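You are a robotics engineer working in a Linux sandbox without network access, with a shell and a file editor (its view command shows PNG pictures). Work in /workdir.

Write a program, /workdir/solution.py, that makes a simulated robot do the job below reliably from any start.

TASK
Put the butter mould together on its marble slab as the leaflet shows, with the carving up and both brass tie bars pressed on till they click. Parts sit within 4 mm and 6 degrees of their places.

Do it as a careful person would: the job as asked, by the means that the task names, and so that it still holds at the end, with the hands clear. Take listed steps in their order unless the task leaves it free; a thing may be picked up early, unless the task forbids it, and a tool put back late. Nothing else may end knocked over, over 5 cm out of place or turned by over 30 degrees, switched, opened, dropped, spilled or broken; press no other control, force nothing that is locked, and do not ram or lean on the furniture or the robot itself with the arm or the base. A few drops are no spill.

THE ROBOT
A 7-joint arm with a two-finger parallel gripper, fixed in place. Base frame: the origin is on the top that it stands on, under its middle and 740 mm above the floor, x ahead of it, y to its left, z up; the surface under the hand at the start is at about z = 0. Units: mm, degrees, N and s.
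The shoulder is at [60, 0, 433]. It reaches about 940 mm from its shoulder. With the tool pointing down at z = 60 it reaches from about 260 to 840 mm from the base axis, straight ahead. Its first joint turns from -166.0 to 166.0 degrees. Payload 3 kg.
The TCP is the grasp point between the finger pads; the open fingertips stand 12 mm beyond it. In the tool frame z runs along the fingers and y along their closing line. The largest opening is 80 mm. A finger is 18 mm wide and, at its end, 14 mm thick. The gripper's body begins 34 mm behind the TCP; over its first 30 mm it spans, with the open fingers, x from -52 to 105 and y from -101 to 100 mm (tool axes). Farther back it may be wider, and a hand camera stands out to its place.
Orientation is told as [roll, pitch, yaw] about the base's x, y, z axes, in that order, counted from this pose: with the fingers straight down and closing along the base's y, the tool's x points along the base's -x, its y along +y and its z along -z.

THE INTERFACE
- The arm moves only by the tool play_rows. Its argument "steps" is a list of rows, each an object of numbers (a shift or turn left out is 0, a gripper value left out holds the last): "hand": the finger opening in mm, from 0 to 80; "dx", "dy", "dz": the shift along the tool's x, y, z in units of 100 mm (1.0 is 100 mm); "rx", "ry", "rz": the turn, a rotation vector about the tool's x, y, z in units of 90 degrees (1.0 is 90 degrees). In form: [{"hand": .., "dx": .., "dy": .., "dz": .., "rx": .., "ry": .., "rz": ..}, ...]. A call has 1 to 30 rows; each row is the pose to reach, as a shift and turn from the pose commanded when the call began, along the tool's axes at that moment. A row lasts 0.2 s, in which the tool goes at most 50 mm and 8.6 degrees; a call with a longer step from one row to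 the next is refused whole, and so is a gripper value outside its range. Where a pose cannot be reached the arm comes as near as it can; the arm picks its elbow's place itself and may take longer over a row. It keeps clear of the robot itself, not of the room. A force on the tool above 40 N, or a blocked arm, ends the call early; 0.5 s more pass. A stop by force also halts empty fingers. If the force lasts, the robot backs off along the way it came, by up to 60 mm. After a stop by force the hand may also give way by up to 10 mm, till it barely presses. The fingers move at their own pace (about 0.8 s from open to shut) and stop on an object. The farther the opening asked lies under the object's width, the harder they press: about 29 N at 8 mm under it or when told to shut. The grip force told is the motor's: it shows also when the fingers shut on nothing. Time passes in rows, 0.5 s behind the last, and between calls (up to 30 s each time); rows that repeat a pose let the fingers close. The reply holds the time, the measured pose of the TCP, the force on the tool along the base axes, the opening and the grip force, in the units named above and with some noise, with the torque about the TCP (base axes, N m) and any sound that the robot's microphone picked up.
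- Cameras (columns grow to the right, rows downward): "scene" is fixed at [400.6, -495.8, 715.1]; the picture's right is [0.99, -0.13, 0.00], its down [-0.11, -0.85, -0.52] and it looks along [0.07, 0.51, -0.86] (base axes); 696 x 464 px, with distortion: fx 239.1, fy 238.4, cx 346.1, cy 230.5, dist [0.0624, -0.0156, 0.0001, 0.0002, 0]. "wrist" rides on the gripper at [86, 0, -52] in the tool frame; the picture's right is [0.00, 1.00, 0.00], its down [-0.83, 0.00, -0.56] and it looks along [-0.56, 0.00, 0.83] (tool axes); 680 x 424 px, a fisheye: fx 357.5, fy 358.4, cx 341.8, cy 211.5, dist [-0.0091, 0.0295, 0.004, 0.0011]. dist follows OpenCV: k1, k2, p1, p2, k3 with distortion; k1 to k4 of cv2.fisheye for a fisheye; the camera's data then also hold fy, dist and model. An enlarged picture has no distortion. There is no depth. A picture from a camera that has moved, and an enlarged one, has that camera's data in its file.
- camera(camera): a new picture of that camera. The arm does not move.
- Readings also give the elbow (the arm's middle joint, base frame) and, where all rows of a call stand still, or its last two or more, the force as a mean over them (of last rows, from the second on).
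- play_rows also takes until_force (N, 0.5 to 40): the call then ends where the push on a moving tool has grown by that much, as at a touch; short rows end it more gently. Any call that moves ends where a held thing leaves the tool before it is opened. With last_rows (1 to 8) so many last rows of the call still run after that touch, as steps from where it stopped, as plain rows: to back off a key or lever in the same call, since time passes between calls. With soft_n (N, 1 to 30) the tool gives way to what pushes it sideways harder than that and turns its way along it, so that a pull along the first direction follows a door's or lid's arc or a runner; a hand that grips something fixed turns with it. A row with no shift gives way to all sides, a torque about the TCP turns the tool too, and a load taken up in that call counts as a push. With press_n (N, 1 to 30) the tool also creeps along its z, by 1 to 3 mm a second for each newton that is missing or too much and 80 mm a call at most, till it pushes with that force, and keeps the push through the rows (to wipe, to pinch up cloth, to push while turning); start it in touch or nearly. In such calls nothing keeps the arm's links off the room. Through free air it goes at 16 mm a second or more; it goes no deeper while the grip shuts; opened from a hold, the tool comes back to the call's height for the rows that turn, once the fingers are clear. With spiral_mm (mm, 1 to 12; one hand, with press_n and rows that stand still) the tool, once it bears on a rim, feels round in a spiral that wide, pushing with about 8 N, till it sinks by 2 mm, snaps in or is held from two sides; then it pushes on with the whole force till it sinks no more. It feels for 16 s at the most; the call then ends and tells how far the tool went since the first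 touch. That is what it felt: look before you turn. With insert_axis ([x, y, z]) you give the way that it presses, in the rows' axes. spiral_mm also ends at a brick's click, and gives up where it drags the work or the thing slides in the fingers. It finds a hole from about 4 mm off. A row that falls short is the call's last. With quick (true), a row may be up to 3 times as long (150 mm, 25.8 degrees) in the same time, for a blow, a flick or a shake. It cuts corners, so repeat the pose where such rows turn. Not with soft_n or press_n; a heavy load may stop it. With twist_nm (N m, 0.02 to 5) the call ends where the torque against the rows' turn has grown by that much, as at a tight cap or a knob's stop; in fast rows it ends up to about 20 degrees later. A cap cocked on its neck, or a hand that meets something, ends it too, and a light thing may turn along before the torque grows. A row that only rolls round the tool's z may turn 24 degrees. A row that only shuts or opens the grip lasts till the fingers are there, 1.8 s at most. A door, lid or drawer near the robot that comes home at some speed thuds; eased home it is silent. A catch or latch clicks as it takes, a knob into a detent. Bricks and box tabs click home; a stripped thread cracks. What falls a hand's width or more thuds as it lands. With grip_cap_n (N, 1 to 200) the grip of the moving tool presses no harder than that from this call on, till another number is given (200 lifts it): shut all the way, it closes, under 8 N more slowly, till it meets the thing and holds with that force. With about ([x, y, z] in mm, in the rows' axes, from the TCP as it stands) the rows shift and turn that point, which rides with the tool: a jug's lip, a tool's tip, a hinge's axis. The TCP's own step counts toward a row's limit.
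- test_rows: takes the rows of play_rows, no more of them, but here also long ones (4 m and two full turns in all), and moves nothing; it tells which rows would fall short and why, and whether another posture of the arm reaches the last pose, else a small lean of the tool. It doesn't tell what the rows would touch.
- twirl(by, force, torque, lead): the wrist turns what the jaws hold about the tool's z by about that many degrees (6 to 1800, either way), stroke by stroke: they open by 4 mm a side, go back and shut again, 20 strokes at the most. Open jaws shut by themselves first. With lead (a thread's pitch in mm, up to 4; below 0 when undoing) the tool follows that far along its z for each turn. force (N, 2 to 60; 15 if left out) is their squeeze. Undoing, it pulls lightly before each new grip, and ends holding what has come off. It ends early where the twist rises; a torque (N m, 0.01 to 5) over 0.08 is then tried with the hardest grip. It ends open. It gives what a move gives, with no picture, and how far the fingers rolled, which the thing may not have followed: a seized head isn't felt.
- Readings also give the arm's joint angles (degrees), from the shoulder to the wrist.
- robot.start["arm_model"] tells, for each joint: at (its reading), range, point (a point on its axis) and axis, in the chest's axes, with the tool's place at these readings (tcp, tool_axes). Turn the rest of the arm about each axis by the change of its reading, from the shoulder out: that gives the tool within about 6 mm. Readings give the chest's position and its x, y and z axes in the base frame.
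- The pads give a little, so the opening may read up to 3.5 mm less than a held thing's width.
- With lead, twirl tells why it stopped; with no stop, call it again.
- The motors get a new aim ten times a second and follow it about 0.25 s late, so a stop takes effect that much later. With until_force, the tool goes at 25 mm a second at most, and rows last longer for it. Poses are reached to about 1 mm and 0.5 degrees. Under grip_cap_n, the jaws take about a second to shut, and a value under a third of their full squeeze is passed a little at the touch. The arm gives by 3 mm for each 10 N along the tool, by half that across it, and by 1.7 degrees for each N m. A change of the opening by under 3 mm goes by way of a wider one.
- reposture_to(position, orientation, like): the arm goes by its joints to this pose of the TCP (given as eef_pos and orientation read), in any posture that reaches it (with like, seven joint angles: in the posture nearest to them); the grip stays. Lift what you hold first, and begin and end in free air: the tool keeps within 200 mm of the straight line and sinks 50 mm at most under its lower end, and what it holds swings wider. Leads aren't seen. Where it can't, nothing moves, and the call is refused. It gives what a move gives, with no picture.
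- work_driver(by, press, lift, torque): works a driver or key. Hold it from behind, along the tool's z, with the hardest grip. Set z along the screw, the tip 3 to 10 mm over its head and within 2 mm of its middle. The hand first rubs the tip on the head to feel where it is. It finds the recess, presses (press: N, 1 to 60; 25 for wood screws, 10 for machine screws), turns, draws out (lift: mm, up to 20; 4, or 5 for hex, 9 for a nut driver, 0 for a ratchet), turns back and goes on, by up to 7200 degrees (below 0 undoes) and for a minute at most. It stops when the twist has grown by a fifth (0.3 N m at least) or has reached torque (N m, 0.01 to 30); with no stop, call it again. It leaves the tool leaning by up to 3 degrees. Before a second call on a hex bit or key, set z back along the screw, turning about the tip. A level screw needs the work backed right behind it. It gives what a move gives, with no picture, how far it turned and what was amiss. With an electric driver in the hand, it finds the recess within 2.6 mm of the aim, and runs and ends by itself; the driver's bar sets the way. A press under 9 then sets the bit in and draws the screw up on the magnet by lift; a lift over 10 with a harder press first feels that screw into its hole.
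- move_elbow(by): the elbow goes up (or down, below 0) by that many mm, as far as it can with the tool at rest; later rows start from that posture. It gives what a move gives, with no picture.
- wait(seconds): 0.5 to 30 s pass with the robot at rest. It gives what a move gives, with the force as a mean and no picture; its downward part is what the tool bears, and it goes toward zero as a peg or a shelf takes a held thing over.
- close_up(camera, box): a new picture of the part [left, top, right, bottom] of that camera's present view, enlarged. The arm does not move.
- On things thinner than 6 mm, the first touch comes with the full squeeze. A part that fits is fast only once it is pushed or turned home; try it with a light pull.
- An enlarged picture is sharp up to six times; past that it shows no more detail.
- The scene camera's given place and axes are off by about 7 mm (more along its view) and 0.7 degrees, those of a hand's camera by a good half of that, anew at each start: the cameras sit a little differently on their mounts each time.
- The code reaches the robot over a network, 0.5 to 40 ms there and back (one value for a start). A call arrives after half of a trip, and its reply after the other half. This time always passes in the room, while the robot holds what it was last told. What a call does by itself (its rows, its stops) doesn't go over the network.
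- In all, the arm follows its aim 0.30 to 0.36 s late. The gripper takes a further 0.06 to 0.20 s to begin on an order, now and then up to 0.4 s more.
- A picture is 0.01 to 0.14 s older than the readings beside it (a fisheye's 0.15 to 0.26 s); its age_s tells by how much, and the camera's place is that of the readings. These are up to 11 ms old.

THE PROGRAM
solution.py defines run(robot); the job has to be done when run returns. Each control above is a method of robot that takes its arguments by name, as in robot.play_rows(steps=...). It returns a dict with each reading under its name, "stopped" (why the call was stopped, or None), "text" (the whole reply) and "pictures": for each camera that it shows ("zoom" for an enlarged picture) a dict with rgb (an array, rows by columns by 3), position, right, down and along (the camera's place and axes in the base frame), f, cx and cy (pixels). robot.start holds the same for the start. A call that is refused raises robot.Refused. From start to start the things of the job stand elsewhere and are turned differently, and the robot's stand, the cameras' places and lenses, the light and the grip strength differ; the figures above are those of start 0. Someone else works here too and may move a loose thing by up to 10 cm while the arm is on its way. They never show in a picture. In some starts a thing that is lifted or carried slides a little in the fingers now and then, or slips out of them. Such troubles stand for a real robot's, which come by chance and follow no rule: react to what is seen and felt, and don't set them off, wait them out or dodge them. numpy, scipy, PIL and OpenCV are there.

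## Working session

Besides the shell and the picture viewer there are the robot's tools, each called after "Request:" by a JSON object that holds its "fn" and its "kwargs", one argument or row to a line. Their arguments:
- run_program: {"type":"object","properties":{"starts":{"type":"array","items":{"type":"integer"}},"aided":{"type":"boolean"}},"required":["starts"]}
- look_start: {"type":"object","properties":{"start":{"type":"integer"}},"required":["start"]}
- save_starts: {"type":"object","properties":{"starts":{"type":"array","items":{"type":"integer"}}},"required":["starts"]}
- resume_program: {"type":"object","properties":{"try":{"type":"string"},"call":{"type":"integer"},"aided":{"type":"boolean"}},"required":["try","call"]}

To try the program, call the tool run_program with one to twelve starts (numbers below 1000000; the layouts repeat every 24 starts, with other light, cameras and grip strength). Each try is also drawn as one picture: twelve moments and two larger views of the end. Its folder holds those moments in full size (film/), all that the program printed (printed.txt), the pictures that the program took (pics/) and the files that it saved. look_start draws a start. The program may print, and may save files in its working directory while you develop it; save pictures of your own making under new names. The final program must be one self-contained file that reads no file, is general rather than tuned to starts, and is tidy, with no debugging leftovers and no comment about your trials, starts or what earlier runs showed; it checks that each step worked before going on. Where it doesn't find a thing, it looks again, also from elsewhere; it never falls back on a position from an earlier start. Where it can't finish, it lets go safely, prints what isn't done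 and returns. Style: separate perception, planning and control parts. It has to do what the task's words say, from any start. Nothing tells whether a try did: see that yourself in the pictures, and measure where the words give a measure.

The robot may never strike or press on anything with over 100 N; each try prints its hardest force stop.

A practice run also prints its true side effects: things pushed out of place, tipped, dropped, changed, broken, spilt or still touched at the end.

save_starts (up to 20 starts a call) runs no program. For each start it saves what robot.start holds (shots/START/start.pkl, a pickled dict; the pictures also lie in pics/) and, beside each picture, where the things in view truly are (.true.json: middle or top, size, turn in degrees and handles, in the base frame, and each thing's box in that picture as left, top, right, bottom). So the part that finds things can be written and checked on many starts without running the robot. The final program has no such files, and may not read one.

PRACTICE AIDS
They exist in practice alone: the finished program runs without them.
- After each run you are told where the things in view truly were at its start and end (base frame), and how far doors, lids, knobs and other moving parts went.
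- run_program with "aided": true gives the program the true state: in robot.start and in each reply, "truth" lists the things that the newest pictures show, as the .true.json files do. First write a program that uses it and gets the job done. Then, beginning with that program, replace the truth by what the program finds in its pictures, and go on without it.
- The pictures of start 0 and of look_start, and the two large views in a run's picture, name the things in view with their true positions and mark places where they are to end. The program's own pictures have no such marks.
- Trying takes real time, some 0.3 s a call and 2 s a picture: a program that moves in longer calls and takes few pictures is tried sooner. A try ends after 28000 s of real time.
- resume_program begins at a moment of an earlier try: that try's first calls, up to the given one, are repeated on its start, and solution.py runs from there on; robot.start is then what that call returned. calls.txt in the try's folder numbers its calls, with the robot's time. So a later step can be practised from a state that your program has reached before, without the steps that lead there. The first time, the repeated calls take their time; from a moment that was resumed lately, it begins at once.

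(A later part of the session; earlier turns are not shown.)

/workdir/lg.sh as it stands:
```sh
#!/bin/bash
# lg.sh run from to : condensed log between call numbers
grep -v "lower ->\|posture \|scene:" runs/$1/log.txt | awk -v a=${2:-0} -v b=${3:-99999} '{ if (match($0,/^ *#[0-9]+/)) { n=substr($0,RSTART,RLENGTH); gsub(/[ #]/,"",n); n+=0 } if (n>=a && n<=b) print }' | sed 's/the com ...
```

```bash
cd /workdir; cat src/e_planning.py; cat t18.py; head -c 3000 runs/038_start49/log.txt
```

```text
# ======================================================================================
# Planning: kinematics, clearance, grasps and routes
# ======================================================================================

HOVER = 85.0            # how far before a part the hand stops for its last look
GATE = 6.0              # how far above the entry of its seat a part is lined up
CRUISE = 100.0          # no loose thing on the table stands as high as this
STEEPEST = 72.0         # how far the fingers may lean while a part is turned over
RELEASE = 10.0          # how much wider than a part the fingers open to let it go


class Kinematics:
    LINK_RADIUS = 62.0
    HAND, WRIST = 207.0, 88.0                       # how far behind and beside the TCP the middle of the wrist is
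    TWIST = np.array([0, 0, 1, 0, 0.6, 0, 0])       # how much each joint counts as a twist of the arm
    JOINT_MARGIN = np.array([4, 3, 4, 30, 4, 4, 6])

    def __init__(self, start):
        model = start["arm_model"]
        chest = shift(*start["chest position"])
        chest[:3, :3] = np.transpose(start["chest axes"])
        tool = shift(*model["tcp"])
        tool[:3, :3] = np.transpose(model["tool_axes"])
        self.tool = chest @ tool
        self.rest = np.array(model["at"], float)
        self.points = transform(chest, model["point"])
        self.axes = unit(model["axis"]) @ chest[:3, :3].T
        self.low, self.high = np.transpose(model["range"]) + np.array([[1], [-1]]) * self.JOINT_MARGIN
        self.high[3] = model["range"][3][1] - 1
        self.shoulder = self.points[0]
        self.middle_twist = -(self.low[6] + self.high[6]) / 2

    def forward(self, joints):
        """The tool's pose, and a point on and the direction of each joint's axis."""
        chain, points, axes = np.eye(4), [], []
        for point, axis, angle in zip(self.points, self.axes, joints - self.rest):
            points.append(chain[:3, :3] @ point + chain[:3, 3])
            axes.append(chain[:3, :3] @ axis)
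            step = turn(*(angle * axis))
            step[:3, 3] = point - step[:3, :3] @ point
            chain = chain @ step
        return chain @ self.tool, np.array(points), np.array(axes)

    def bearing(self, point):
        return np.degrees(np.arctan2(point[1] - self.shoulder[1], point[0] - self.shoulder[0]))

    def spot(self, bearing, radius):
        return self.shoulder * (1, 1, 0) + radius * turn(z=bearing)[:3, 0]

    def twist(self, pose):
        """How far the tool is turned about the vertical, counted from the bearing."""
        heading = np.degrees(np.arctan2(-pose[1, 0] - pose[0, 1], pose[1, 1] - pose[0, 0]))
        return self.middle_twist + wrap(heading - self.bearing(pose[:3, 3]) - self.middle_twist)

    def polar(self, pose):
        """Bearing, radius and height of the tool, its twist, and its lean."""
        bearing, twist = self.bearing(pose[:3, 3]), self.twist(pose)
        lean = rotation_vector(turn(z=-bearing - twist) @ pose @ TOOL_DOWN)[:2]
        return np.r_[bearing, np.linalg.norm((pose[:3, 3] - self.shoulder)[:2]), pose[2, 3], twist, lean]

    def cartesian(self, polar):
        bearing, radius, height, twist, *lean = polar
        return flat_pose(*self.spot(bearing, radius)[:2], height, bearing + twist) @ turn(*lean) @ TOOL_DOWN

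    def arc(self, start, end):
        """Poses, one row apart, from one polar place to another."""
        bearing, radius, height, twist, *lean = end - start
        way = np.linalg.norm([np.radians(bearing) * max(start[1], end[1]), radius, height])
        swing = np.linalg.norm([bearing + twist, *lean])
        count = int(np.ceil(max(way / 30, swing / 7, abs(twist) / 12, abs(bearing) / 5) - 0.02))
        return [self.cartesian(polar) for polar in np.linspace(start, end, count + 1)[1:]]

    def wrist_turn(self, pose):
        """How far the last joint is from the middle of its range at this pose of the tool."""
        return abs(self.twist(pose) - self.middle_twist)

    def side_lean(self, pose):
        """How far the fingers lean out of the arm's plane; the whole arm has to twist for that."""
        return np.degrees(np.arcsin(abs(pose[:3, 2] @ turn(z=self.bearing(pose[:3, 3]))[:3, 1])))

    def may_reach(self, pose):
        """A quick test that rules out poses that are much too far away, or twisted too far."""
        wrist = transform(pose, (0, 0, -self.HAND)) - self.shoulder
        along = wrist @ pose[:3, 2]
        across = np.linalg.norm(wrist - along * pose[:3, 2]) - self.WRIST
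        return np.hypot(along, across) < 722 and self.wrist_turn(pose) < 160

    def solve(self, pose):
        """Joint angles for a pose, with the elbow and the forearm little twisted; None if it is out of reach."""
        polar = self.polar(pose)
        joints = np.clip([polar[0], 20, 0, 130, 0, 25, -polar[3]], self.low, self.high)
        for iteration in range(30):
            tool, points, axes = self.forward(joints)
            error = np.r_[(pose[:3, 3] - tool[:3, 3]) / 300, cv2.Rodrigues(pose[:3, :3] @ tool[:3, :3].T)[0].ravel()]
            if iteration > 2 and np.linalg.norm(error) < 1e-3:
                folded = joints[3] > 170
                return joints if abs(joints[4]) < (50 if folded else 100) else None
            jacobian = np.r_[np.cross(axes, tool[:3, 3] - points).T / 300, axes.T]
            ease = 1 / (1 + 4 * self.TWIST)
            for _ in range(2):
                relax = -ease * 4 * self.TWIST * np.radians(joints) * (iteration < 10)
                step = relax + ease * (jacobian.T @ np.linalg.solve(jacobian * ease @ jacobian.T + 1e-5 * np.eye(6),
                                                                    error - jacobian @ relax))
                ease[((joints <= self.low) & (step < 0)) | ((joints >= self.high) & (step > 0))] = 0
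            step *= min(1, 0.3 / max(np.abs(step).max(), 1e-9))
            joints = np.clip(joints + np.degrees(step), self.low, self.high)
        return None

    def link_points(self, joints):
        """Points along the middle of the forearm and the wrist."""
        _, points, axes = self.forward(joints)
        return np.r_[np.linspace(points[3], points[4], 6), [points[6] - 60 * axes[6], points[6] - 110 * axes[6]]]


@dataclass
class Handling:
    """How a kind of part may be held, where it belongs, and from how high its seat is entered.

    The first height and the first offset are the preferred ones; a positive offset is toward the camera's end.
    """
    heights: tuple
    offsets: tuple
    entry: float
    seats: list
    yaws: tuple = (0, 180)
    rolls: tuple = (0,)
    pressing: tuple = (0,)      # where along it a part is pressed home


def either_way(xs, z, yaw):
    return [flat_pose(x, 0, z, yaw + flip) for x in xs for flip in (0, 180)]


PITCHES = (0, 10, -10, 20, -20, 30, -30, 40, -40)
ROLLS = (0, 4, -4, 8, -8, 12, -12, 16, -16, 20, -20, 24, -24)
HANDLING = {
    PLATE: Handling((15,), (0, 15, -15, 30, -30), 7, either_way([0], SLAB_TOP, 0)),
    SIDE: Handling((38, 48), (12, -12, 30, -30, 42, -42, 74, -74), POST_TOP - SLAB_TOP,
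                   [flat_pose(0, -POST_Y, SLAB_TOP, 0), flat_pose(0, POST_Y, SLAB_TOP, 180)], rolls=ROLLS,
                   pressing=(0, -40, 40)),
    END: Handling((40, 46, 52), (-12, 0, 12), BOARD_HEIGHT,
                  either_way([-GROOVE_X, GROOVE_X], SLAB_TOP, 90), rolls=ROLLS),
    BAR: Handling((15,), (0, 12, -12, 24, -24), POST_TOP - SLAB_TOP - BOARD_HEIGHT,
                  either_way([-POST_X, POST_X], SLAB_TOP + BOARD_HEIGHT, 90)),
    PRESS: Handling((KNOB_HEIGHT,), (0,), BOARD_HEIGHT - PLATE_HEIGHT + BAR.size[2],
                    either_way([0], SLAB_TOP + PLATE_HEIGHT, 0), yaws=tuple(range(0, 360, 45))),
}


def width_at(shape, grip):
    """How wide a part is between the fingers."""
    return 2 * KNOB_RADIUS - 1 if shape.knob else shape.size[np.abs(grip[:3, 1]).argmax()]


def headroom(shape, rest, grip):
    """By how much the hand could be lower, and still keep clear of the table, when it holds a part at a rest."""
    tool = rest @ grip
    lean = np.radians(lean_of(tool))
    wrist = tool[2, 3] + Kinematics.HAND * np.cos(lean) - Kinematics.WRIST * np.sin(lean)
    return min(wrist - Kinematics.LINK_RADIUS - 4, lowest(moved(HAND_BODY, tool)) - 5,
               lowest(moved(finger_blocks(width_at(shape, grip) + RELEASE), tool)) - 1)


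def present_rest(part):
    """How a part would rest on the table if it kept its tilt."""
    return part.shape.resting(shift(*-part.pose[:3, 3]) @ part.pose)


def pinches(shape):
    """Frames on a part whose y runs along a line that the fingers can span."""
    if shape.knob:
        return [flat_pose(0, 0, KNOB_HEIGHT, yaw) for yaw in (0, 90)]

    def spots(size):
        offsets = [size / 4 if size > 80 else size / 2 + 2] + ([size / 2 - 12] if size > 30 else [])
        return [0] + offsets + [-offset for offset in offsets]

    frames = []
    for heading in (turn(), turn(z=90), turn(x=90)):
        length, width, height = np.abs(shape.size @ heading[:3, :3])
        if width < WIDEST - 10:
            frames += [shape.middle() @ heading @ shift(x, 0, z) for x in spots(length) for z in spots(height)]
    return frames


def top_face(shape, pose):
    """The frame, in the part's own, of the middle of the face that is uppermost, and that face's two half sizes."""
    heading = min(HEADINGS, key=lambda heading: -(pose @ heading)[2, 2])
    half = np.abs(shape.size @ heading[:3, :3]) / 2
    top = KNOB_HEIGHT + 12.5 - half[2] if shape.knob and attitude(shape, pose) == UPRIGHT else half[2]
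    return shape.middle() @ heading @ shift(z=top), half[:2]


@dataclass
class Grasp:
    """`closing` is the tool's pose in the part's frame as the fingers close, `grip` that once the part hangs."""
    part: Thing
    closing: np.ndarray
    grip: np.ndarray
    awkwardness: float

    def width(self):
        return width_at(self.part.shape, self.grip)

    def opening(self):
        return min(self.width() + 20 + 0.4 * gap(self.closing, self.grip)[1], WIDEST)

    def pick(self):
        return self.part.pose @ self.closing

    def hover(self):
        return self.pick() @ shift(z=-HOVER)


@dataclass
class Slide:
    """The shut fingertips go to the pose `touch` in a part's frame, and move it along by the vector `step`."""
    part: Thing
    touch: np.ndarray
    step: np.ndarray
    on_top: bool        # whether they press on the part and draw it, or push it from the side

    def hover(self):
        return shift(z=40) @ self.part.pose @ self.touch


@contextmanager
def supposing(owner, **values):
    """Gives some attributes other values for a while."""
    before = {name: getattr(owner, name) for name in values}
    vars(owner).update(values)
    try:
        yield
    finally:
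        vars(owner).update(before)


def first(items):
    return next((item for item in items if item is not None), None)


def camera_pose(target, distance, yaw, pitch, spin, aside):
    """The tool's pose at which the camera has the target in the part of its picture that the fingers leave free.

    `spin` turns the hand about the line of sight; `aside` puts the target that far to one side of the picture.
    """
    aim = CAMERA @ turn(x=8) @ turn(y=aside) @ shift(z=distance)
    heading = turn(z=yaw) @ turn(y=pitch) @ TOOL_DOWN @ turn(*spin * aim[:3, 2])
    return shift(*target) @ heading @ shift(*-aim[:3, 3])


class Clearance:
    """Tells where the hand, with a given opening and load, can be and go among given obstacles."""

    def __init__(self, kinematics, obstacles, opening, load=()):
        self.kinematics = kinematics
        self.obstacles = obstacles
        self.fingers = finger_blocks(opening)
        self.load = list(load)

    def fits(self, pose, margin):
        fingers, body, solid = moved(self.fingers, pose), moved(HAND_BODY, pose), self.obstacles + ROBOT_FOOT
        return (separation(body, solid + [TABLE]) > margin + 2 and separation(fingers, [TABLE]) > 1
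                and separation(fingers + moved(self.load, pose), solid) > margin)

    def links_clear(self, joints):
        points = self.kinematics.link_points(joints)
        return all(block.distance(points).min() > Kinematics.LINK_RADIUS for block in self.obstacles + [TABLE, MAST])

    def posture(self, pose):
        joints = self.kinematics.solve(pose) if self.kinematics.may_reach(pose) else None
        return joints if joints is not None and self.links_clear(joints) else None

    def roomy_posture(self, pose):
        """A posture that leaves room to the robot's own body; None if there is none."""
        joints = self.posture(pose) if separation(moved(HAND_BODY, pose), ROBOT_FOOT) > 35 else None
        return joints if joints is not None and joints[3] < 169 else None

    def can_pass(self, poses, margin):
        return (all(self.kinematics.may_reach(pose) and self.fits(pose, margin) for pose in poses)
                and all(self.posture(pose) is not None for pose in poses))

    def can_glide(self, corners):
        """Whether the hand can go straight from corner to corner."""
        poses = []
        for start, end in zip(corners, corners[1:]):
            distance, angle = gap(start, end)
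            shares = np.linspace(0, 1, int(np.ceil(max(distance / 20, angle / 10))) + 1)[1:]
            poses += [blend(start, end, share) for share in shares]
        return self.can_pass(poses, 0.5)

    def outward(self, pose):
        return unit((pose[:3, 3] - self.kinematics.shoulder) * (1, 1, 0))

    def lowest(self, pose):
        return lowest(moved(self.fingers + self.load + HAND_BODY, pose))

    def way_out(self, pose):
        """The corners of a short way from a pose to a roomy one above the things; None if there is none."""
        rise = max(CRUISE - self.lowest(pose), 0)
        if rise < 3 and self.roomy_posture(pose) is not None:
            return [pose]
        moves = itertools.product((0, 25, 50, 80, 110, 150, 200, -40, -90), (0, 40, 90), (0, 40, -40))
        for out, up, swerve in sorted(moves, key=lambda move: np.abs(move).sum()):
            end = shift(*(out * turn(z=swerve)[:3, :3] @ self.outward(pose) + (rise + up) * UP)) @ pose
            if self.fits(end, 10) and self.roomy_posture(end) is not None:
                ways = ([pose, shift(z=share * rise) @ pose, end] for share in (1.0, 0.6, 0.0))
                way = first(filter(self.can_glide, ways))
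                if way is not None:
                    return way
        return None

    def unfolding(self, joints):
        """Poses and postures that lead, by the joints, to a plain and high posture; none if the way is not clear."""
        start = self.kinematics.forward(joints)[0]
        bearing, rolls = self.kinematics.bearing(start[:3, 3]), (joints[6], -self.kinematics.middle_twist)
        folds = ((0, 125), (-20, 125), (10, 95), (-25, 100))
        for swerve, (shoulder, elbow), roll in itertools.product((0, 25, -25), folds, rolls):
            end = (bearing + swerve, shoulder, 0, elbow, 0, 180 - shoulder - elbow, roll)
< truncated lines 322-474 >
..., grip):
        """A free seat, the nearer first, that the part can be put into with this grip; None if there is none."""
        slab = self.scene.slab.pose
        seats = sorted(self.free_seats(part.shape), key=lambda seat: (
            round(np.linalg.norm((slab @ seat)[:2, 3])), self.kinematics.wrist_turn(slab @ seat @ grip)))
        return first(seat for seat in seats
                     if lean_of(grip) < 46 and self.can_set(part, grip, slab @ seat, HANDLING[part.shape].entry))

    def seat_under(self, part):
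        """The free seat into which a loose part has fallen; None if there is none."""
        for seat in self.free_seats(part.shape):
            offset = inverse(self.scene.slab.pose @ seat) @ part.pose
            if is_near(shift(z=offset[2, 3]), offset, 5, 10) and offset[2, 3] < HANDLING[part.shape].entry - 3:
                return seat
        return None

    def places(self, part, grip, rest, away_from):
        """Free, roomy places on the table where a held part can be put down on one of its rests, the nearest first."""
        obstacles, now = self.scene.obstacles(part) + ROBOT_FOOT, self.kinematics.twist(part.pose @ grip)
        spots = itertools.starmap(self.kinematics.spot, itertools.product(range(-110, 111, 6), range(330, 700, 45)))
        for spot in sorted(spots, key=lambda spot: np.linalg.norm(spot[:2] - part.pose[:2, 3])):
            apart = away_from is None or np.linalg.norm(spot - away_from) > 260
            if apart and self.scene.table_margin(spot[None]) > 30:
                places = [flat_pose(*spot, yaw) @ rest for yaw in range(0, 360, 30)]
                for place in sorted(places, key=lambda place: abs(self.kinematics.twist(place @ grip) - now)):
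                    blocks = moved(part.shape.blocks, place)
                    if (self.kinematics.side_lean(place @ grip) < 20 and separation(blocks, obstacles) > 45
                            and self.scene.table_margin(corners_of(blocks)) > 30
                            and self.can_put_down(part, grip, place)):
                        yield place

    def parking(self, part, grip, away_from=None):
        """A place for a held part, if possible one from which it can go on toward its seat; None if there is none."""
        shape = part.shape
        rests = [rest for rest in RESTS[shape]
                 if lean_of(rest @ grip) < STEEPEST + 5 and headroom(shape, rest, grip) > -2]
        for rest in rests + [present_rest(part)]:
            rest, places = shift(z=max(0.5 - headroom(shape, rest, grip), 0)) @ rest, []
            with supposing(part, pose=settled(shape, shift(x=500) @ rest)):
                grasps = self.onward_grasps(part, limit=30)
            for place in itertools.islice(self.places(part, grip, rest, away_from), 60):
                places.append(place)
                if self.leads_on(part, settled(shape, place), grasps):
                    return place
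            if places:
                return places[-1]
        return None

    # ---- parts that cannot be grasped where they are

    def fingertip_poses(self, points, yaws):
        """Poses of the tool with the edge of the shut fingertips at one of the points, the most upright first."""
        poses = [(abs(pitch) + np.linalg.norm(point - points[0]) / 4,
                  flat_pose(*point, yaw) @ turn(y=pitch) @ TOOL_DOWN @ shift(9 * np.sign(pitch), 0, -FINGERTIP))
                 for point, pitch, yaw in itertools.product(points, PITCHES, yaws)]
        poses.sort(key=lambda entry: entry[0] + self.kinematics.wrist_turn(entry[1]) / 30)
        return (pose for _, pose in poses if self.kinematics.may_reach(pose) and not self.is_shunned(pose))

    def touches(self, part, spots):
        """The poses at which the shut fingertips can press on one of some spots of a part's top."""
        clearance, crowded = self.clearance(0, part), self.clearance(0)
        points = transform(part.pose @ top_face(part.shape, part.pose)[0], [(x, y, 0) for x, y in spots])
        for touch in self.fingertip_poses(points, yaw_of(part.pose) + np.arange(0, 360, 15)):
            path = [shift(z=height) @ touch for height in (-3, 12, 40)]
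            if crowded.fits(path[1], 0.5) and clearance.can_pass(path, 2.0) and crowded.way_out(path[-1]):
                yield touch

    def freedom(self, part, pose, obstacles):
        """How easy a part at this pose would be to grasp: its room, less for lying too far out or too far in."""
        blocks, middle = moved(part.shape.blocks, pose), (pose @ part.shape.middle())[:3, 3]
        radius = np.linalg.norm((middle - self.kinematics.shoulder)[:2])
        overhead = min(block.distance(middle * (1, 1, 0) + 180 * UP) for block in obstacles)
        return (min(separation(blocks, obstacles), 45) + 0.3 * min(overhead, 170)
                - 0.4 * max(radius - 680, 300 - radius, 0) - max(30 - self.scene.table_margin(corners_of(blocks)), 0))

    def shifts(self, part):
        """The level shifts of a part that nothing is in the way of and that leave it freer, the best first."""
        obstacles, blocks = self.scene.obstacles(part) + ROBOT_FOOT, part.blocks()
        flat, _ = squared(part.shape, part.pose)
        flat = shift(z=-lowest(moved(part.shape.blocks, flat))) @ flat
        along = (flat @ top_face(part.shape, flat)[0])[:3, 0]
        now, squeeze, shifts = self.freedom(part, flat, obstacles), min(separation(blocks, obstacles), 0) - 2, []
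        for heading in np.arange(0, 360, 22.5):
            way = turn(z=heading)[:3, :3] @ along
            for distance in range(30, 181, 30):
                if any(separation(moved(blocks, shift(*(distance - short) * way)), obstacles) < squeeze
                       for short in (20, 10, 0)):
                    break
                gain = self.freedom(part, shift(*distance * way) @ flat, obstacles) - now
                if gain > 8:
                    shifts.append((gain - 0.06 * distance, distance * way))
        return [step for _, step in sorted(shifts, key=lambda entry: -entry[0])]

    def drag(self, part, step, touches):
        """Draws a part along by one of the touches on its top, if it is squat enough not to tip over; else None."""
        face, half = top_face(part.shape, part.pose)
        face, clearance = part.pose @ face, self.clearance(0, part)
        footing = (half / np.maximum(np.abs(unit(step) @ face[:3, :2]), 1e-3)).min()
        if footing < 0.9 * np.abs(part.shape.size @ inverse(part.pose)[:3, :3] @ face[:3, 2]) / 2:
            return None
        for touch in touches:
            end = shift(*step) @ touch
            if clearance.can_glide([shift(z=-3) @ touch, shift(z=-3) @ end, shift(z=40) @ end]):
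                return Slide(part, inverse(part.pose) @ touch, step, True)
        return None

    def push(self, part, step):
        """Pushes a part along from behind, if it has a face square to the way; else None."""
        clearance, crowded, blocks, way = self.clearance(0, part), self.clearance(0), part.blocks(), unit(step)
        if np.abs(way @ squared(part.shape, part.pose)[0][:3, :3]).max() < 0.99:
            return None
        behind = part.middle() - way * ((part.middle() - corners_of(blocks[:1])) @ way).max()
        heights = (max(part.middle()[2] - 5, 3), corners_of(blocks[:1])[:, 2].max() - 6)
        points = np.array([(*behind[:2], height) for height in heights])
        for pose in self.fingertip_poses(points, np.degrees(np.arctan2(way[1], way[0])) + np.arange(0, 360, 90)):
            starts = (shift(*-back * way) @ pose for back in range(3, 100, 3))
            start = first(pose for pose in starts if separation(moved(clearance.fingers, pose), blocks) > 4)
            if start is not None and crowded.can_pass([start, shift(z=40) @ start], 1.0):
                end = shift(*step) @ start
                if clearance.can_glide([start, end, shift(z=40) @ end]) and crowded.way_out(shift(z=40) @ start):
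                    return Slide(part, inverse(part.pose) @ start, step, False)
        return None

    def slides(self, part, steps):
        """The drags and pushes that move a part by one of the steps."""
        half = top_face(part.shape, part.pose)[1]
        spots = [(x * half[0], y * half[1]) for x in (0, 0.4, -0.4, 0.72, -0.72) for y in (0, 0.5, -0.5)]
        spots = [spot for spot in spots if (half - np.abs(spot)).min() > 4.9]
        touches = list(itertools.islice(self.touches(part, spots), 8)) if spots and not part.shape.knob else []
        return filter(None, (self.drag(part, step, touches) or self.push(part, step) for step in steps))

    def freeing_slide(self, part):
        """The shortest slide after which a part can be grasped; None if there is none."""
        grasps = self.onward_grasps(part, limit=24)
        return first(slide for slide in self.slides(part, sorted(self.shifts(part), key=np.linalg.norm))
                     if self.leads_on(part, shift(*0.85 * slide.step) @ part.pose, grasps))

    def any_slide(self, part):
        return first(self.slides(part, self.shifts(part)))

    def blocker(self, part, way):
        """The grasp of a neighbour that has to be put aside before `way` finds a move for the part; else None."""
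        near = sorted((other for other in self.scene.loose() if other is not part),
                      key=lambda other: np.linalg.norm(other.middle() - part.middle()))[:3]
        for group in (group for size in (1, 2, 3) for group in itertools.combinations(near, size)):
            with supposing(self.scene, parts=[other for other in self.scene.parts if other not in group]):
                helps = way(part) is not None
            grasp = first(map(self.any_grasp, group)) if helps else None
            if grasp is not None:
                return grasp
        return None

    def next_move(self, parts):
        """A grasp or a slide, and the one of some parts that it gets nearer to its seat; None if there is none."""
        grasps = list(filter(None, map(self.grasp_to_advance, parts)))
        if grasps:
            grasp = min(grasps, key=lambda grasp: grasp.awkwardness)
            return grasp, grasp.part
        ways = (self.any_grasp, self.freeing_slide, self.any_slide)
        for way, directly, part in itertools.product(ways, (True, False), parts):
            move = way(part) if directly else self.blocker(part, way)
            if move is not None:
                return move, part
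        return None

    def survey_poses(self, twist):
        """Two arcs of high views over the whole table; a different `twist` looks from elsewhere."""
        arcs = ((380, 32, (-75, -25, 25, 75)), (470, 8, (88, 53, 18, -18, -53, -88)))
        for radius, pitch, bearings in arcs:
            for bearing in np.array(bearings) + twist:
                eye = self.kinematics.spot(bearing, radius) + 500 * UP
                yield shift(*eye) @ turn(z=bearing + 2 * twist) @ turn(y=pitch) @ TOOL_DOWN @ shift(*-CAMERA[:3, 3])
from dev import *
L=load_looks('runs/030_start64')
F=pickle.load(open('runs/030_start64/falls.pkl','rb'))
start=pickle.load(open('shots/0/start.pkl','rb'))
l=[l for l in L if l['n']>=112][0]
sc,_=scene_of(l)
views=[view_of(x) for x in L[:10]]
sc.chart=Chart(views); sc.table=sc.chart.table()
p=Thing(PLATE,F[3]['found']); 
sc.parts=[q for q in sc.parts if q.shape is not PLATE]+[p]
print(p.pose, sc.slab.pose[:3,3], sc.leaflet.pose[:3,3], separation(p.blocks(),sc.leaflet.blocks()), separation(p.blocks(),sc.slab.blocks()))
pl=Planner(Kinematics(start),sc)
for name in ('believed','true'):
    if name=='true': sc.set_slab([t[1] for t in L[15]['things'] if 'slab' in t[0]][0]); print(sc.slab.pose[:3,3])
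    t=time.time(); r=pl.next_move([p]); print(name, r and (type(r[0]).__name__, getattr(r[0],'step',None)), time.time()-t)
    print(len(pl.shifts(p)), len(list(itertools.islice(pl.touches(p,[(0,0),(30,0),(-30,0),(55,0),(-55,0)]),8))))
#0 t0 explore()
#1 t1 survey()
     posture [ 18.   0. -42. 120.   0.  93.  -0.] [-25.   0.   0. 120.   0.  93.  -0.]
#40 t58 calibrate()
     carved plate -> True [-0.  0.  0.  0. -0. -0.] sup 0.73 n653 d0.2
     butter press -> True [-0.6  0.1  0.   0.  -0.  -0.8] sup 0.66 n796 d0.2
     scene: marble slab [249. 252.  -0.] 35, leaflet [445. 292.   0.] -99, board stand [265. 490.   0.] -87, side board [465. 643.   0.] 64, side board [225. 684.   0.] 0, end board [268. 418.   6.] 2, end board [266. 462.   6.] 2, tie bar [367. -88.   0.] 125, tie bar [489. -27.   0.] 28, carved plate [215.  37.   0.] 112, butter press [320.  36.   0.] 80 mount [-0.  -1.1 -2.5 -0.   0.3 -0. ]
#62 t90 take(G(butter press at [319.6  36.1] grip [ 0.  0. 62.] [  3.9   9.5 -44.9] roll 0))
     butter press -> True [ 1.3 -1.3 -0.   0.   0.   0. ] sup 0.68 n243 d0.2
#74 t144 put_aside()
     butter press -> True [ 0.4 -1.8 -0.1 -0.3  0.   0.4] sup 0.85 n238 d0.3
#81 t154 put_down(P([ 320.1 -203.1    0. ] -30))
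     lower -> -0.7 [-0.7 -1.2]
     lower -> 0.1 [-0.2  0.6]
#87 t168 slide(Slide(carved plate at [214.8  37. ] by [83.5 33.5]))
     carved plate -> True [ 0.5 -0.4  0.  -0.   0.  -0.1] sup 0.84 n303 d0.2
     orient ['0.152', '0.000'] up [  0.   0. 100.]
     lower -> 0.2 [0.2 0.7]
#106 t245 search(carved plate, [298.6  70.6  20. ])
   #111 REFUSED reposture_to it found no way there; nothing moved
     stand moved [-5.2 -0.9  0.2]
     fallen carved plate -> [283.1  67.4   8. ] att 2 up [  -0.    0. -100.] true ([284.0, 69.0, 8.0], 0, [0.0, 16.0])
     fallen carved plate -> [283.1  67.6   8. ] att 0 up [ -0.  -0. 100.] true ([284.0, 69.0, 8.0], 0, [0.0, 16.0])
     orient ['0.319', '0.000'] up [ -0.  -0. 100.]
#131 t298 take(G(carved plate at [283.1  67.6] grip [ 0.   0.  16.6] [  0. -10.   0.] roll 0))
     carved plate -> True [ 0.6 -0.7  0.  -0.  -0.  -0. ] sup 0.93 n255 d0.1
     orient ['0.296', '0.000'] up [  0.  -0. 100.]
     FORCED MOVE of slab by 94, 2 deg at built 0
#144 t334 put_aside()
     carved plate -> True [ 1.3  0.5  0.8  0.3 -0.1 -0.2] sup 0.86 n258 d0.3
#152 t376 put_down(P([ 33.9 374.2   0. ] 180))
     lower -> -0.8 [0.8 1. ]
     lower -> 0.9 [-0.6 -0.1]
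#160 t391 take(G(carved plate at [ 33.9 374.2] grip [ 0.  0. 15.] [0. 0. 0.] roll 0))
     carved plate -> True [ 0.1 -0.2  0.   0.  -0.   0. ] sup 0.90 n265 d0.1
     orient ['0.270', '0.000'] up [  0.   0. 100.]
#171 t421 put_aside()
     carved plate -> True [-1.6 -0.4  0.8 -0.1  0.1 -0.1] sup 0.87 n249 d0.4
#178 t463 put_down(P([  2.8 325.1   0. ] 30))
     lower -> 0.8 [-0.1 -0.7]
     lower -> 0.6 [-0.1 -0.2]
#186 t478 take(G(carved plate at [  2.8 325.1] grip [ 0.  0. 15.] [  0.   0. 180.] roll 0))
     carved plate -> True [-0.4  0.1  0.  -0.  -0.  -0.1] sup 0.92 n267 d0.1
     orient ['0.334', '0.000'] up [  0.  -0. 100.]
#201 t514 put_aside()
     carved plate -> True [ 0.8 -0.2  0.1  0.  -0.5  0.2] sup 0.80 n251 d0.4
#207 t552 put_down(P([ 73.2 374.8   0. ] -60))
     lower -> -
```

```bash
cd /workdir; W=170 ./lg.sh 038_start71 1 1200 | grep -v "REFUSED\|orient\|-> True\|seating\|stand moved" | head -150
```

```text
#1 t1 survey()
#44 t66 calibrate()
#66 t101 take(G(carved plate at [126.3 275.1] grip [ 0. 0. 15.] [ 0. 0. 180.] roll 0))
 #82 play_rows pos [124.5, 276.4, 99.5] op 0.0: stopped in row 7: the held thing left the tool; 
Trying again: the carved plate slipped out of the fingers
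#84 t140 search(carved plate, [124.5 276.5 20. ])
 fallen carved plate -> [125.9 274.5 8. ] att 0 up [ 0. -0. 100.] true ([126.0, 276.0, 8.0], 0, [0.0, 16.0])
 fallen carved plate -> [125.8 274.5 8. ] att 0 up [ -0. -0. 100.] true ([126.0, 276.0, 8.0], 0, [0.0, 16.0])
#112 t198 take(G(carved plate at [125.8 274.5] grip [ 0. 0. 15.] [0. 0. 0.] roll 0))
 FORCED MOVE of slab by 85, 10 deg at built 0
#123 t228 line_up(P([ 0. 0. 24.] 0))
 mould -> False [0. 0. 0.] z-0.0 nofit 0.04/2.4 0.04/2.6
 mould -> False [0. 0. 0.] z-0.0 nofit 0.04/0.9 0.06/0.8
Trying again: the slab was not seen at its place
#132 t243 find_mould()
 mould -> False [0. 0. 0.] z-0.0 nofit 0.04/0.4 0.05/0.4
#143 t259 line_up(P([ 0. 0. 24.] 0))
#152 t272 insert(P([ 0. 0. 24.] 0))
#158 t281 take(G(side board at [240.4 760.7] grip [12. -0. 38.] [ 0. 0. 180.] roll 0))
 #172 play_rows pos [229.0, 762.6, 109.6] op 0.1: stopped in row 7: the held thing left the tool; 
Trying again: the side board slipped out of the fingers
#174 t309 search(side board, [240.1 760.3 20. ])
 fallen side board -> [237.5 760.4 32. ] att 0 up [ 0. 0. 100.] true ([238.0, 761.0, 32.0], 0, [6.0, 58.0])
#185 t326 take(G(side board at [237.5 760.4] grip [-12. 0. 38.] [0. 0. 0.] roll 0))
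#201 t361 line_up(P([ 0. 39. 24.] 180))
#215 t377 insert(P([ 0. 39. 24.] 180))
#224 t396 take(G(side board at [362.2 604.9] grip [74. 0. 38.] [0. 0. 0.] roll 0))
#237 t422 line_up(P([ 0. -39. 24.] 0))
#248 t434 insert(P([ 0. -39. 24.] 0))
#255 t452 press_home(side board)
#273 t490 take(G(end board at [230.4 713.2] grip [12. 0. 40.] [0. 0. 0.] roll 0))
 FORCED MOVE of slab by 93, 3 deg at built 3
#283 t510 line_up(P([-60. 0. 24.] 90))
 mould -> False [0. 0. 0.] z-1.0 nofit 0.09/0.5 0.09/0.4
 mould -> False [0. 0. 0.] z-1.0 nofit 0.10/0.4 0.12/0.5
Trying again: the slab was not seen at its place
#290 t520 find_mould()
 mould -> False [0. 0. 0.] z-1.0 nofit 0.09/0.2 0.11/0.3
#301 t538 line_up(P([-60. 0. 24.] 90))
#319 t559 insert(P([-60. 0. 24.] 90))
#327 t577 take(G(end board at [220.2 670.6] grip [12. 0. 46.] [0. 0. 0.] roll 0))
 #338 play_rows pos [209.3, 671.6, 77.3] op 0.0: stopped in row 2: the held thing left the tool; 
Trying again: the end board slipped out of the fingers
#338 t596 search(end board, [221. 669.2 20. ])
 fallen end board -> [222.6 668.2 32. ] att 0 up [ 0. -0. 100.] true ([223.0, 669.0, 32.0], 0, [6.0, 58.0])
#353 t622 take(G(end board at [222.6 668.2] grip [12. 0. 46.] [0. 0. 0.] roll 0))
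#365 t650 line_up(P([60. 0. 24.] 90))
#382 t666 insert(P([60. 0. 24.] 90))
#383 t669 feel_in()
 #384 play_rows pos [236.1, 538.4, 69.6] op 9.4: the tool went since the first touch: [0.0, -0.5, -49.6] | stopped in row 3: it sank and bears again, or is held from two 
#389 t684 take(G(tie bar at [357. 94.8] grip [ 0. 0. 15.] [0. 0. 0.] roll 0))
 FORCED MOVE of slab by 70, 0 deg at built 5
#404 t711 line_up(P([-75. 0. 76.] 90))
 mould -> False [0. 0. 0.] z-0.2 nofit 0.35/0.3 0.37/0.3
 mould -> False [0. 0. 0.] z-0.2 nofit 0.22/0.5 0.34/0.4
Trying again: the slab was not seen at its place
#414 t726 find_mould()
 mould -> False [0. 0. 0.] z-0.2 nofit 0.24/0.2 0.23/0.2
#424 t742 line_up(P([-75. 0. 76.] 90))
#443 t763 insert(P([-75. 0. 76.] 90))
#445 t767 feel_in()
 #446 play_rows pos [232.3, 402.1, 93.2] op 15.8: the tool went since the first touch: [0.2, -0.5, -1.0] | heard: snap | stopped in row 3: it sank and bears again, or is 
#451 t776 take(G(tie bar at [271.7 22.9] grip [12. 0. 16.6] [ 0. 10. 0.] roll 0))
 FORCED MOVE of slab by 41, 3 deg at built 6
#469 t808 line_up(P([75. 0. 76.] 90))
 mould -> False [0. 0. 0.] z0.4 nofit 0.11/0.4 0.14/0.4
 mould -> False [0. 0. 0.] z0.4 nofit 0.13/0.4 0.14/0.3
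Trying again: the slab was not seen at its place
#480 t827 find_mould()
 mould -> False [0. 0. 0.] z0.4 nofit 0.11/0.2 0.13/0.2
#489 t842 line_up(P([75. 0. 76.] 90))
 mould -> False [0. 0. 0.] z0.0 sup 0.36 n469 d0.4
 mould -> False [0. 0. 0.] z0.0 sup 0.36 n469 d0.4
Trying again: the slab was not seen at its place
#497 t863 find_mould()
 mould -> False [0. 0. 0.] z0.0 nofit 0.07/0.3 0.08/0.3
#506 t874 put_aside()
#514 t890 put_down(P([614.9 -19.5 0. ] 150))
#520 t903 find_mould()
 mould -> False [0. 0. 0.] z0.0 nofit 0.11/0.4 0.11/0.4
#537 t933 survey()
Trying again: the slab was not found again
#575 t991 take(G(tie bar at [614.9 -19.5] grip [12. -0. 15.] [ 0. 0. 180.] roll 0))
#589 t1019 line_up(P([75. 0. 76.] -90))
 mould -> False [0. 0. 0.] z0.0 nofit 0.06/0.5 0.08/0.5
 mould -> False [0. 0. 0.] z0.0 nofit 0.04/0.8 0.05/0.9
Trying again: the slab was not seen at its place
#599 t1036 find_mould()
 mould -> False [0. 0. 0.] z0.0 nofit 0.08/0.3 0.08/0.3
#608 t1047 put_aside()
#614 t1060 put_down(P([614.9 -19.5 0. ] -150))
#619 t1071 find_mould()
 mould -> False [0. 0. 0.] z0.0 nofit 0.08/0.5 0.08/0.5
#632 t1090 survey()
#671 t1152 search(tie bar, [614.9 -19.5 20. ])
 fallen tie bar -> [614.5 -20.9 8. ] att 2 up [ -0. -100. -0.] true ([615.0, -20.0, 8.0], 0, [0.0, 16.0])
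 fallen tie bar -> [614.3 -20.7 8. ] att 2 up [ -0. 100. 0.] true ([615.0, -20.0, 8.0], 0, [0.0, 16.0])
#697 t1216 take(G(tie bar at [614.3 -20.7] grip [ 0. 0. 15.] [0. 0. 0.] roll 0))
#712 t1249 line_up(P([75. 0. 76.] 90))
 mould -> False [0. 0. 0.] z0.0 nofit 0.07/0.6 0.06/0.5
 mould -> False [0. 0. 0.] z0.0 nofit 0.04/0.7 0.05/0.8
Trying again: the slab was not seen at its place
#721 t1265 find_mould()
 mould -> False [0. 0. 0.] z0.0 nofit 0.06/0.3 0.07/0.3
#730 t1277 put_aside()
#737 t1291 put_down(P([614.9 -19.5 0. ] 30))
#745 t1306 find_mould()
 mould -> False [0. 0. 0.] z0.0 nofit 0.07/0.5 0.07/0.5
#756 t1322 survey()
Trying again: the slab was not found again
#792 t1375 take(G(tie bar at [614.9 -19.5] grip [ 0. 0. 15.] [0. 0. 0.] roll 0))
#809 t1405 line_up(P([75. 0. 76.] -90))
 mould -> False [0. 0. 0.] z0.0 nofit 0.15/0.4 0.20/0.4
 mould -> False [0. 0. 0.] z0.0 nofit 0.04/0.7 0.04/0.8
Trying again: the slab was not seen at its place
#817 t1417 find_mould()
 mould -> False [0. 0. 0.] z0.0 nofit 0.06/0.3 0.06/0.3
#826 t1429 put_aside()
#832 t1442 put_down(P([614.9 -19.5 0. ] 30))
#839 t1456 find_mould()
 mould -> False [0. 0. 0.] z0.0 nofit 0.06/0.5 0.06/0.5
#850 t1472 survey()
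Trying again: the slab was not found again
#888 t1531 take(G(tie bar at [614.9 -19.5] grip [-24. 0. 15.] [0. 0. 0.] roll 0))
#902 t1562 line_up(P([75. 0. 76.] 90))
 mould -> False [0. 0. 0.] z0.0 nofit 0.16/0.3 0.16/0.3
 mould -> False [0. 0. 0.] z0.0 nofit 0.04/0.8 0.05/0.9
Trying again: the slab was not seen at its place
#911 t1576 find_mould()
 mould -> False [0. 0. 0.] z0.0 nofit 0.06/0.3 0.06/0.3
#920 t1588 put_aside()
#925 t1600 put_down(P([614.9 -19.5 0. ] 30))
#933 t1614 find_mould()
 mould -> False [0. 0. 0.] z0.0 nofit 0.07/0.5 0.07/0.5
#943 t1629 survey()
Trying again: the slab was not found again
#982 t1688 search(tie bar, [614.9 -19.5 20. ])
 fallen tie bar -> [614.7 -20.9 8. ] att 2 up [ 0. 100. 0.] true ([615.0, -20.0, 8.0], 0, [0.0, 16.0])
 fallen tie bar -> [614.6 -20.7 8. ] att 2 up [ -0. -100. -0.] true ([615.0, -20.0, 8.0], 0, [0.0, 16.0])
#1007 t1745 take(G(tie bar at [614.6 -20.7] grip [24. -0. 15.] [ 0. 0. 180.] roll 0))
#1022 t1779 line_up(P([75. 0. 76.] 90))
 mould -> False [0. 0. 0.] z0.0 nofit 0.15/0.3 0.21/0.4
 mould -> False [0. 0. 0.] z0.0 nofit 0.04/0.8 0.05/0.9
Trying again: the slab was not seen at its place
#1030 t1791 find_mould()
 mould -> False [0. 0. 0.] z0.0 nofit 0.05/0.3 0.06/0.3
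#1040 t1804 put_aside()
#1045 t1816 put_down(P([614.9 -19.5 0. ] -150))
#1057 t1835 find_mould()
 mould -> False [0. 0. 0.] z0.0 nofit 0.08/0.5 0.07/0.5
```

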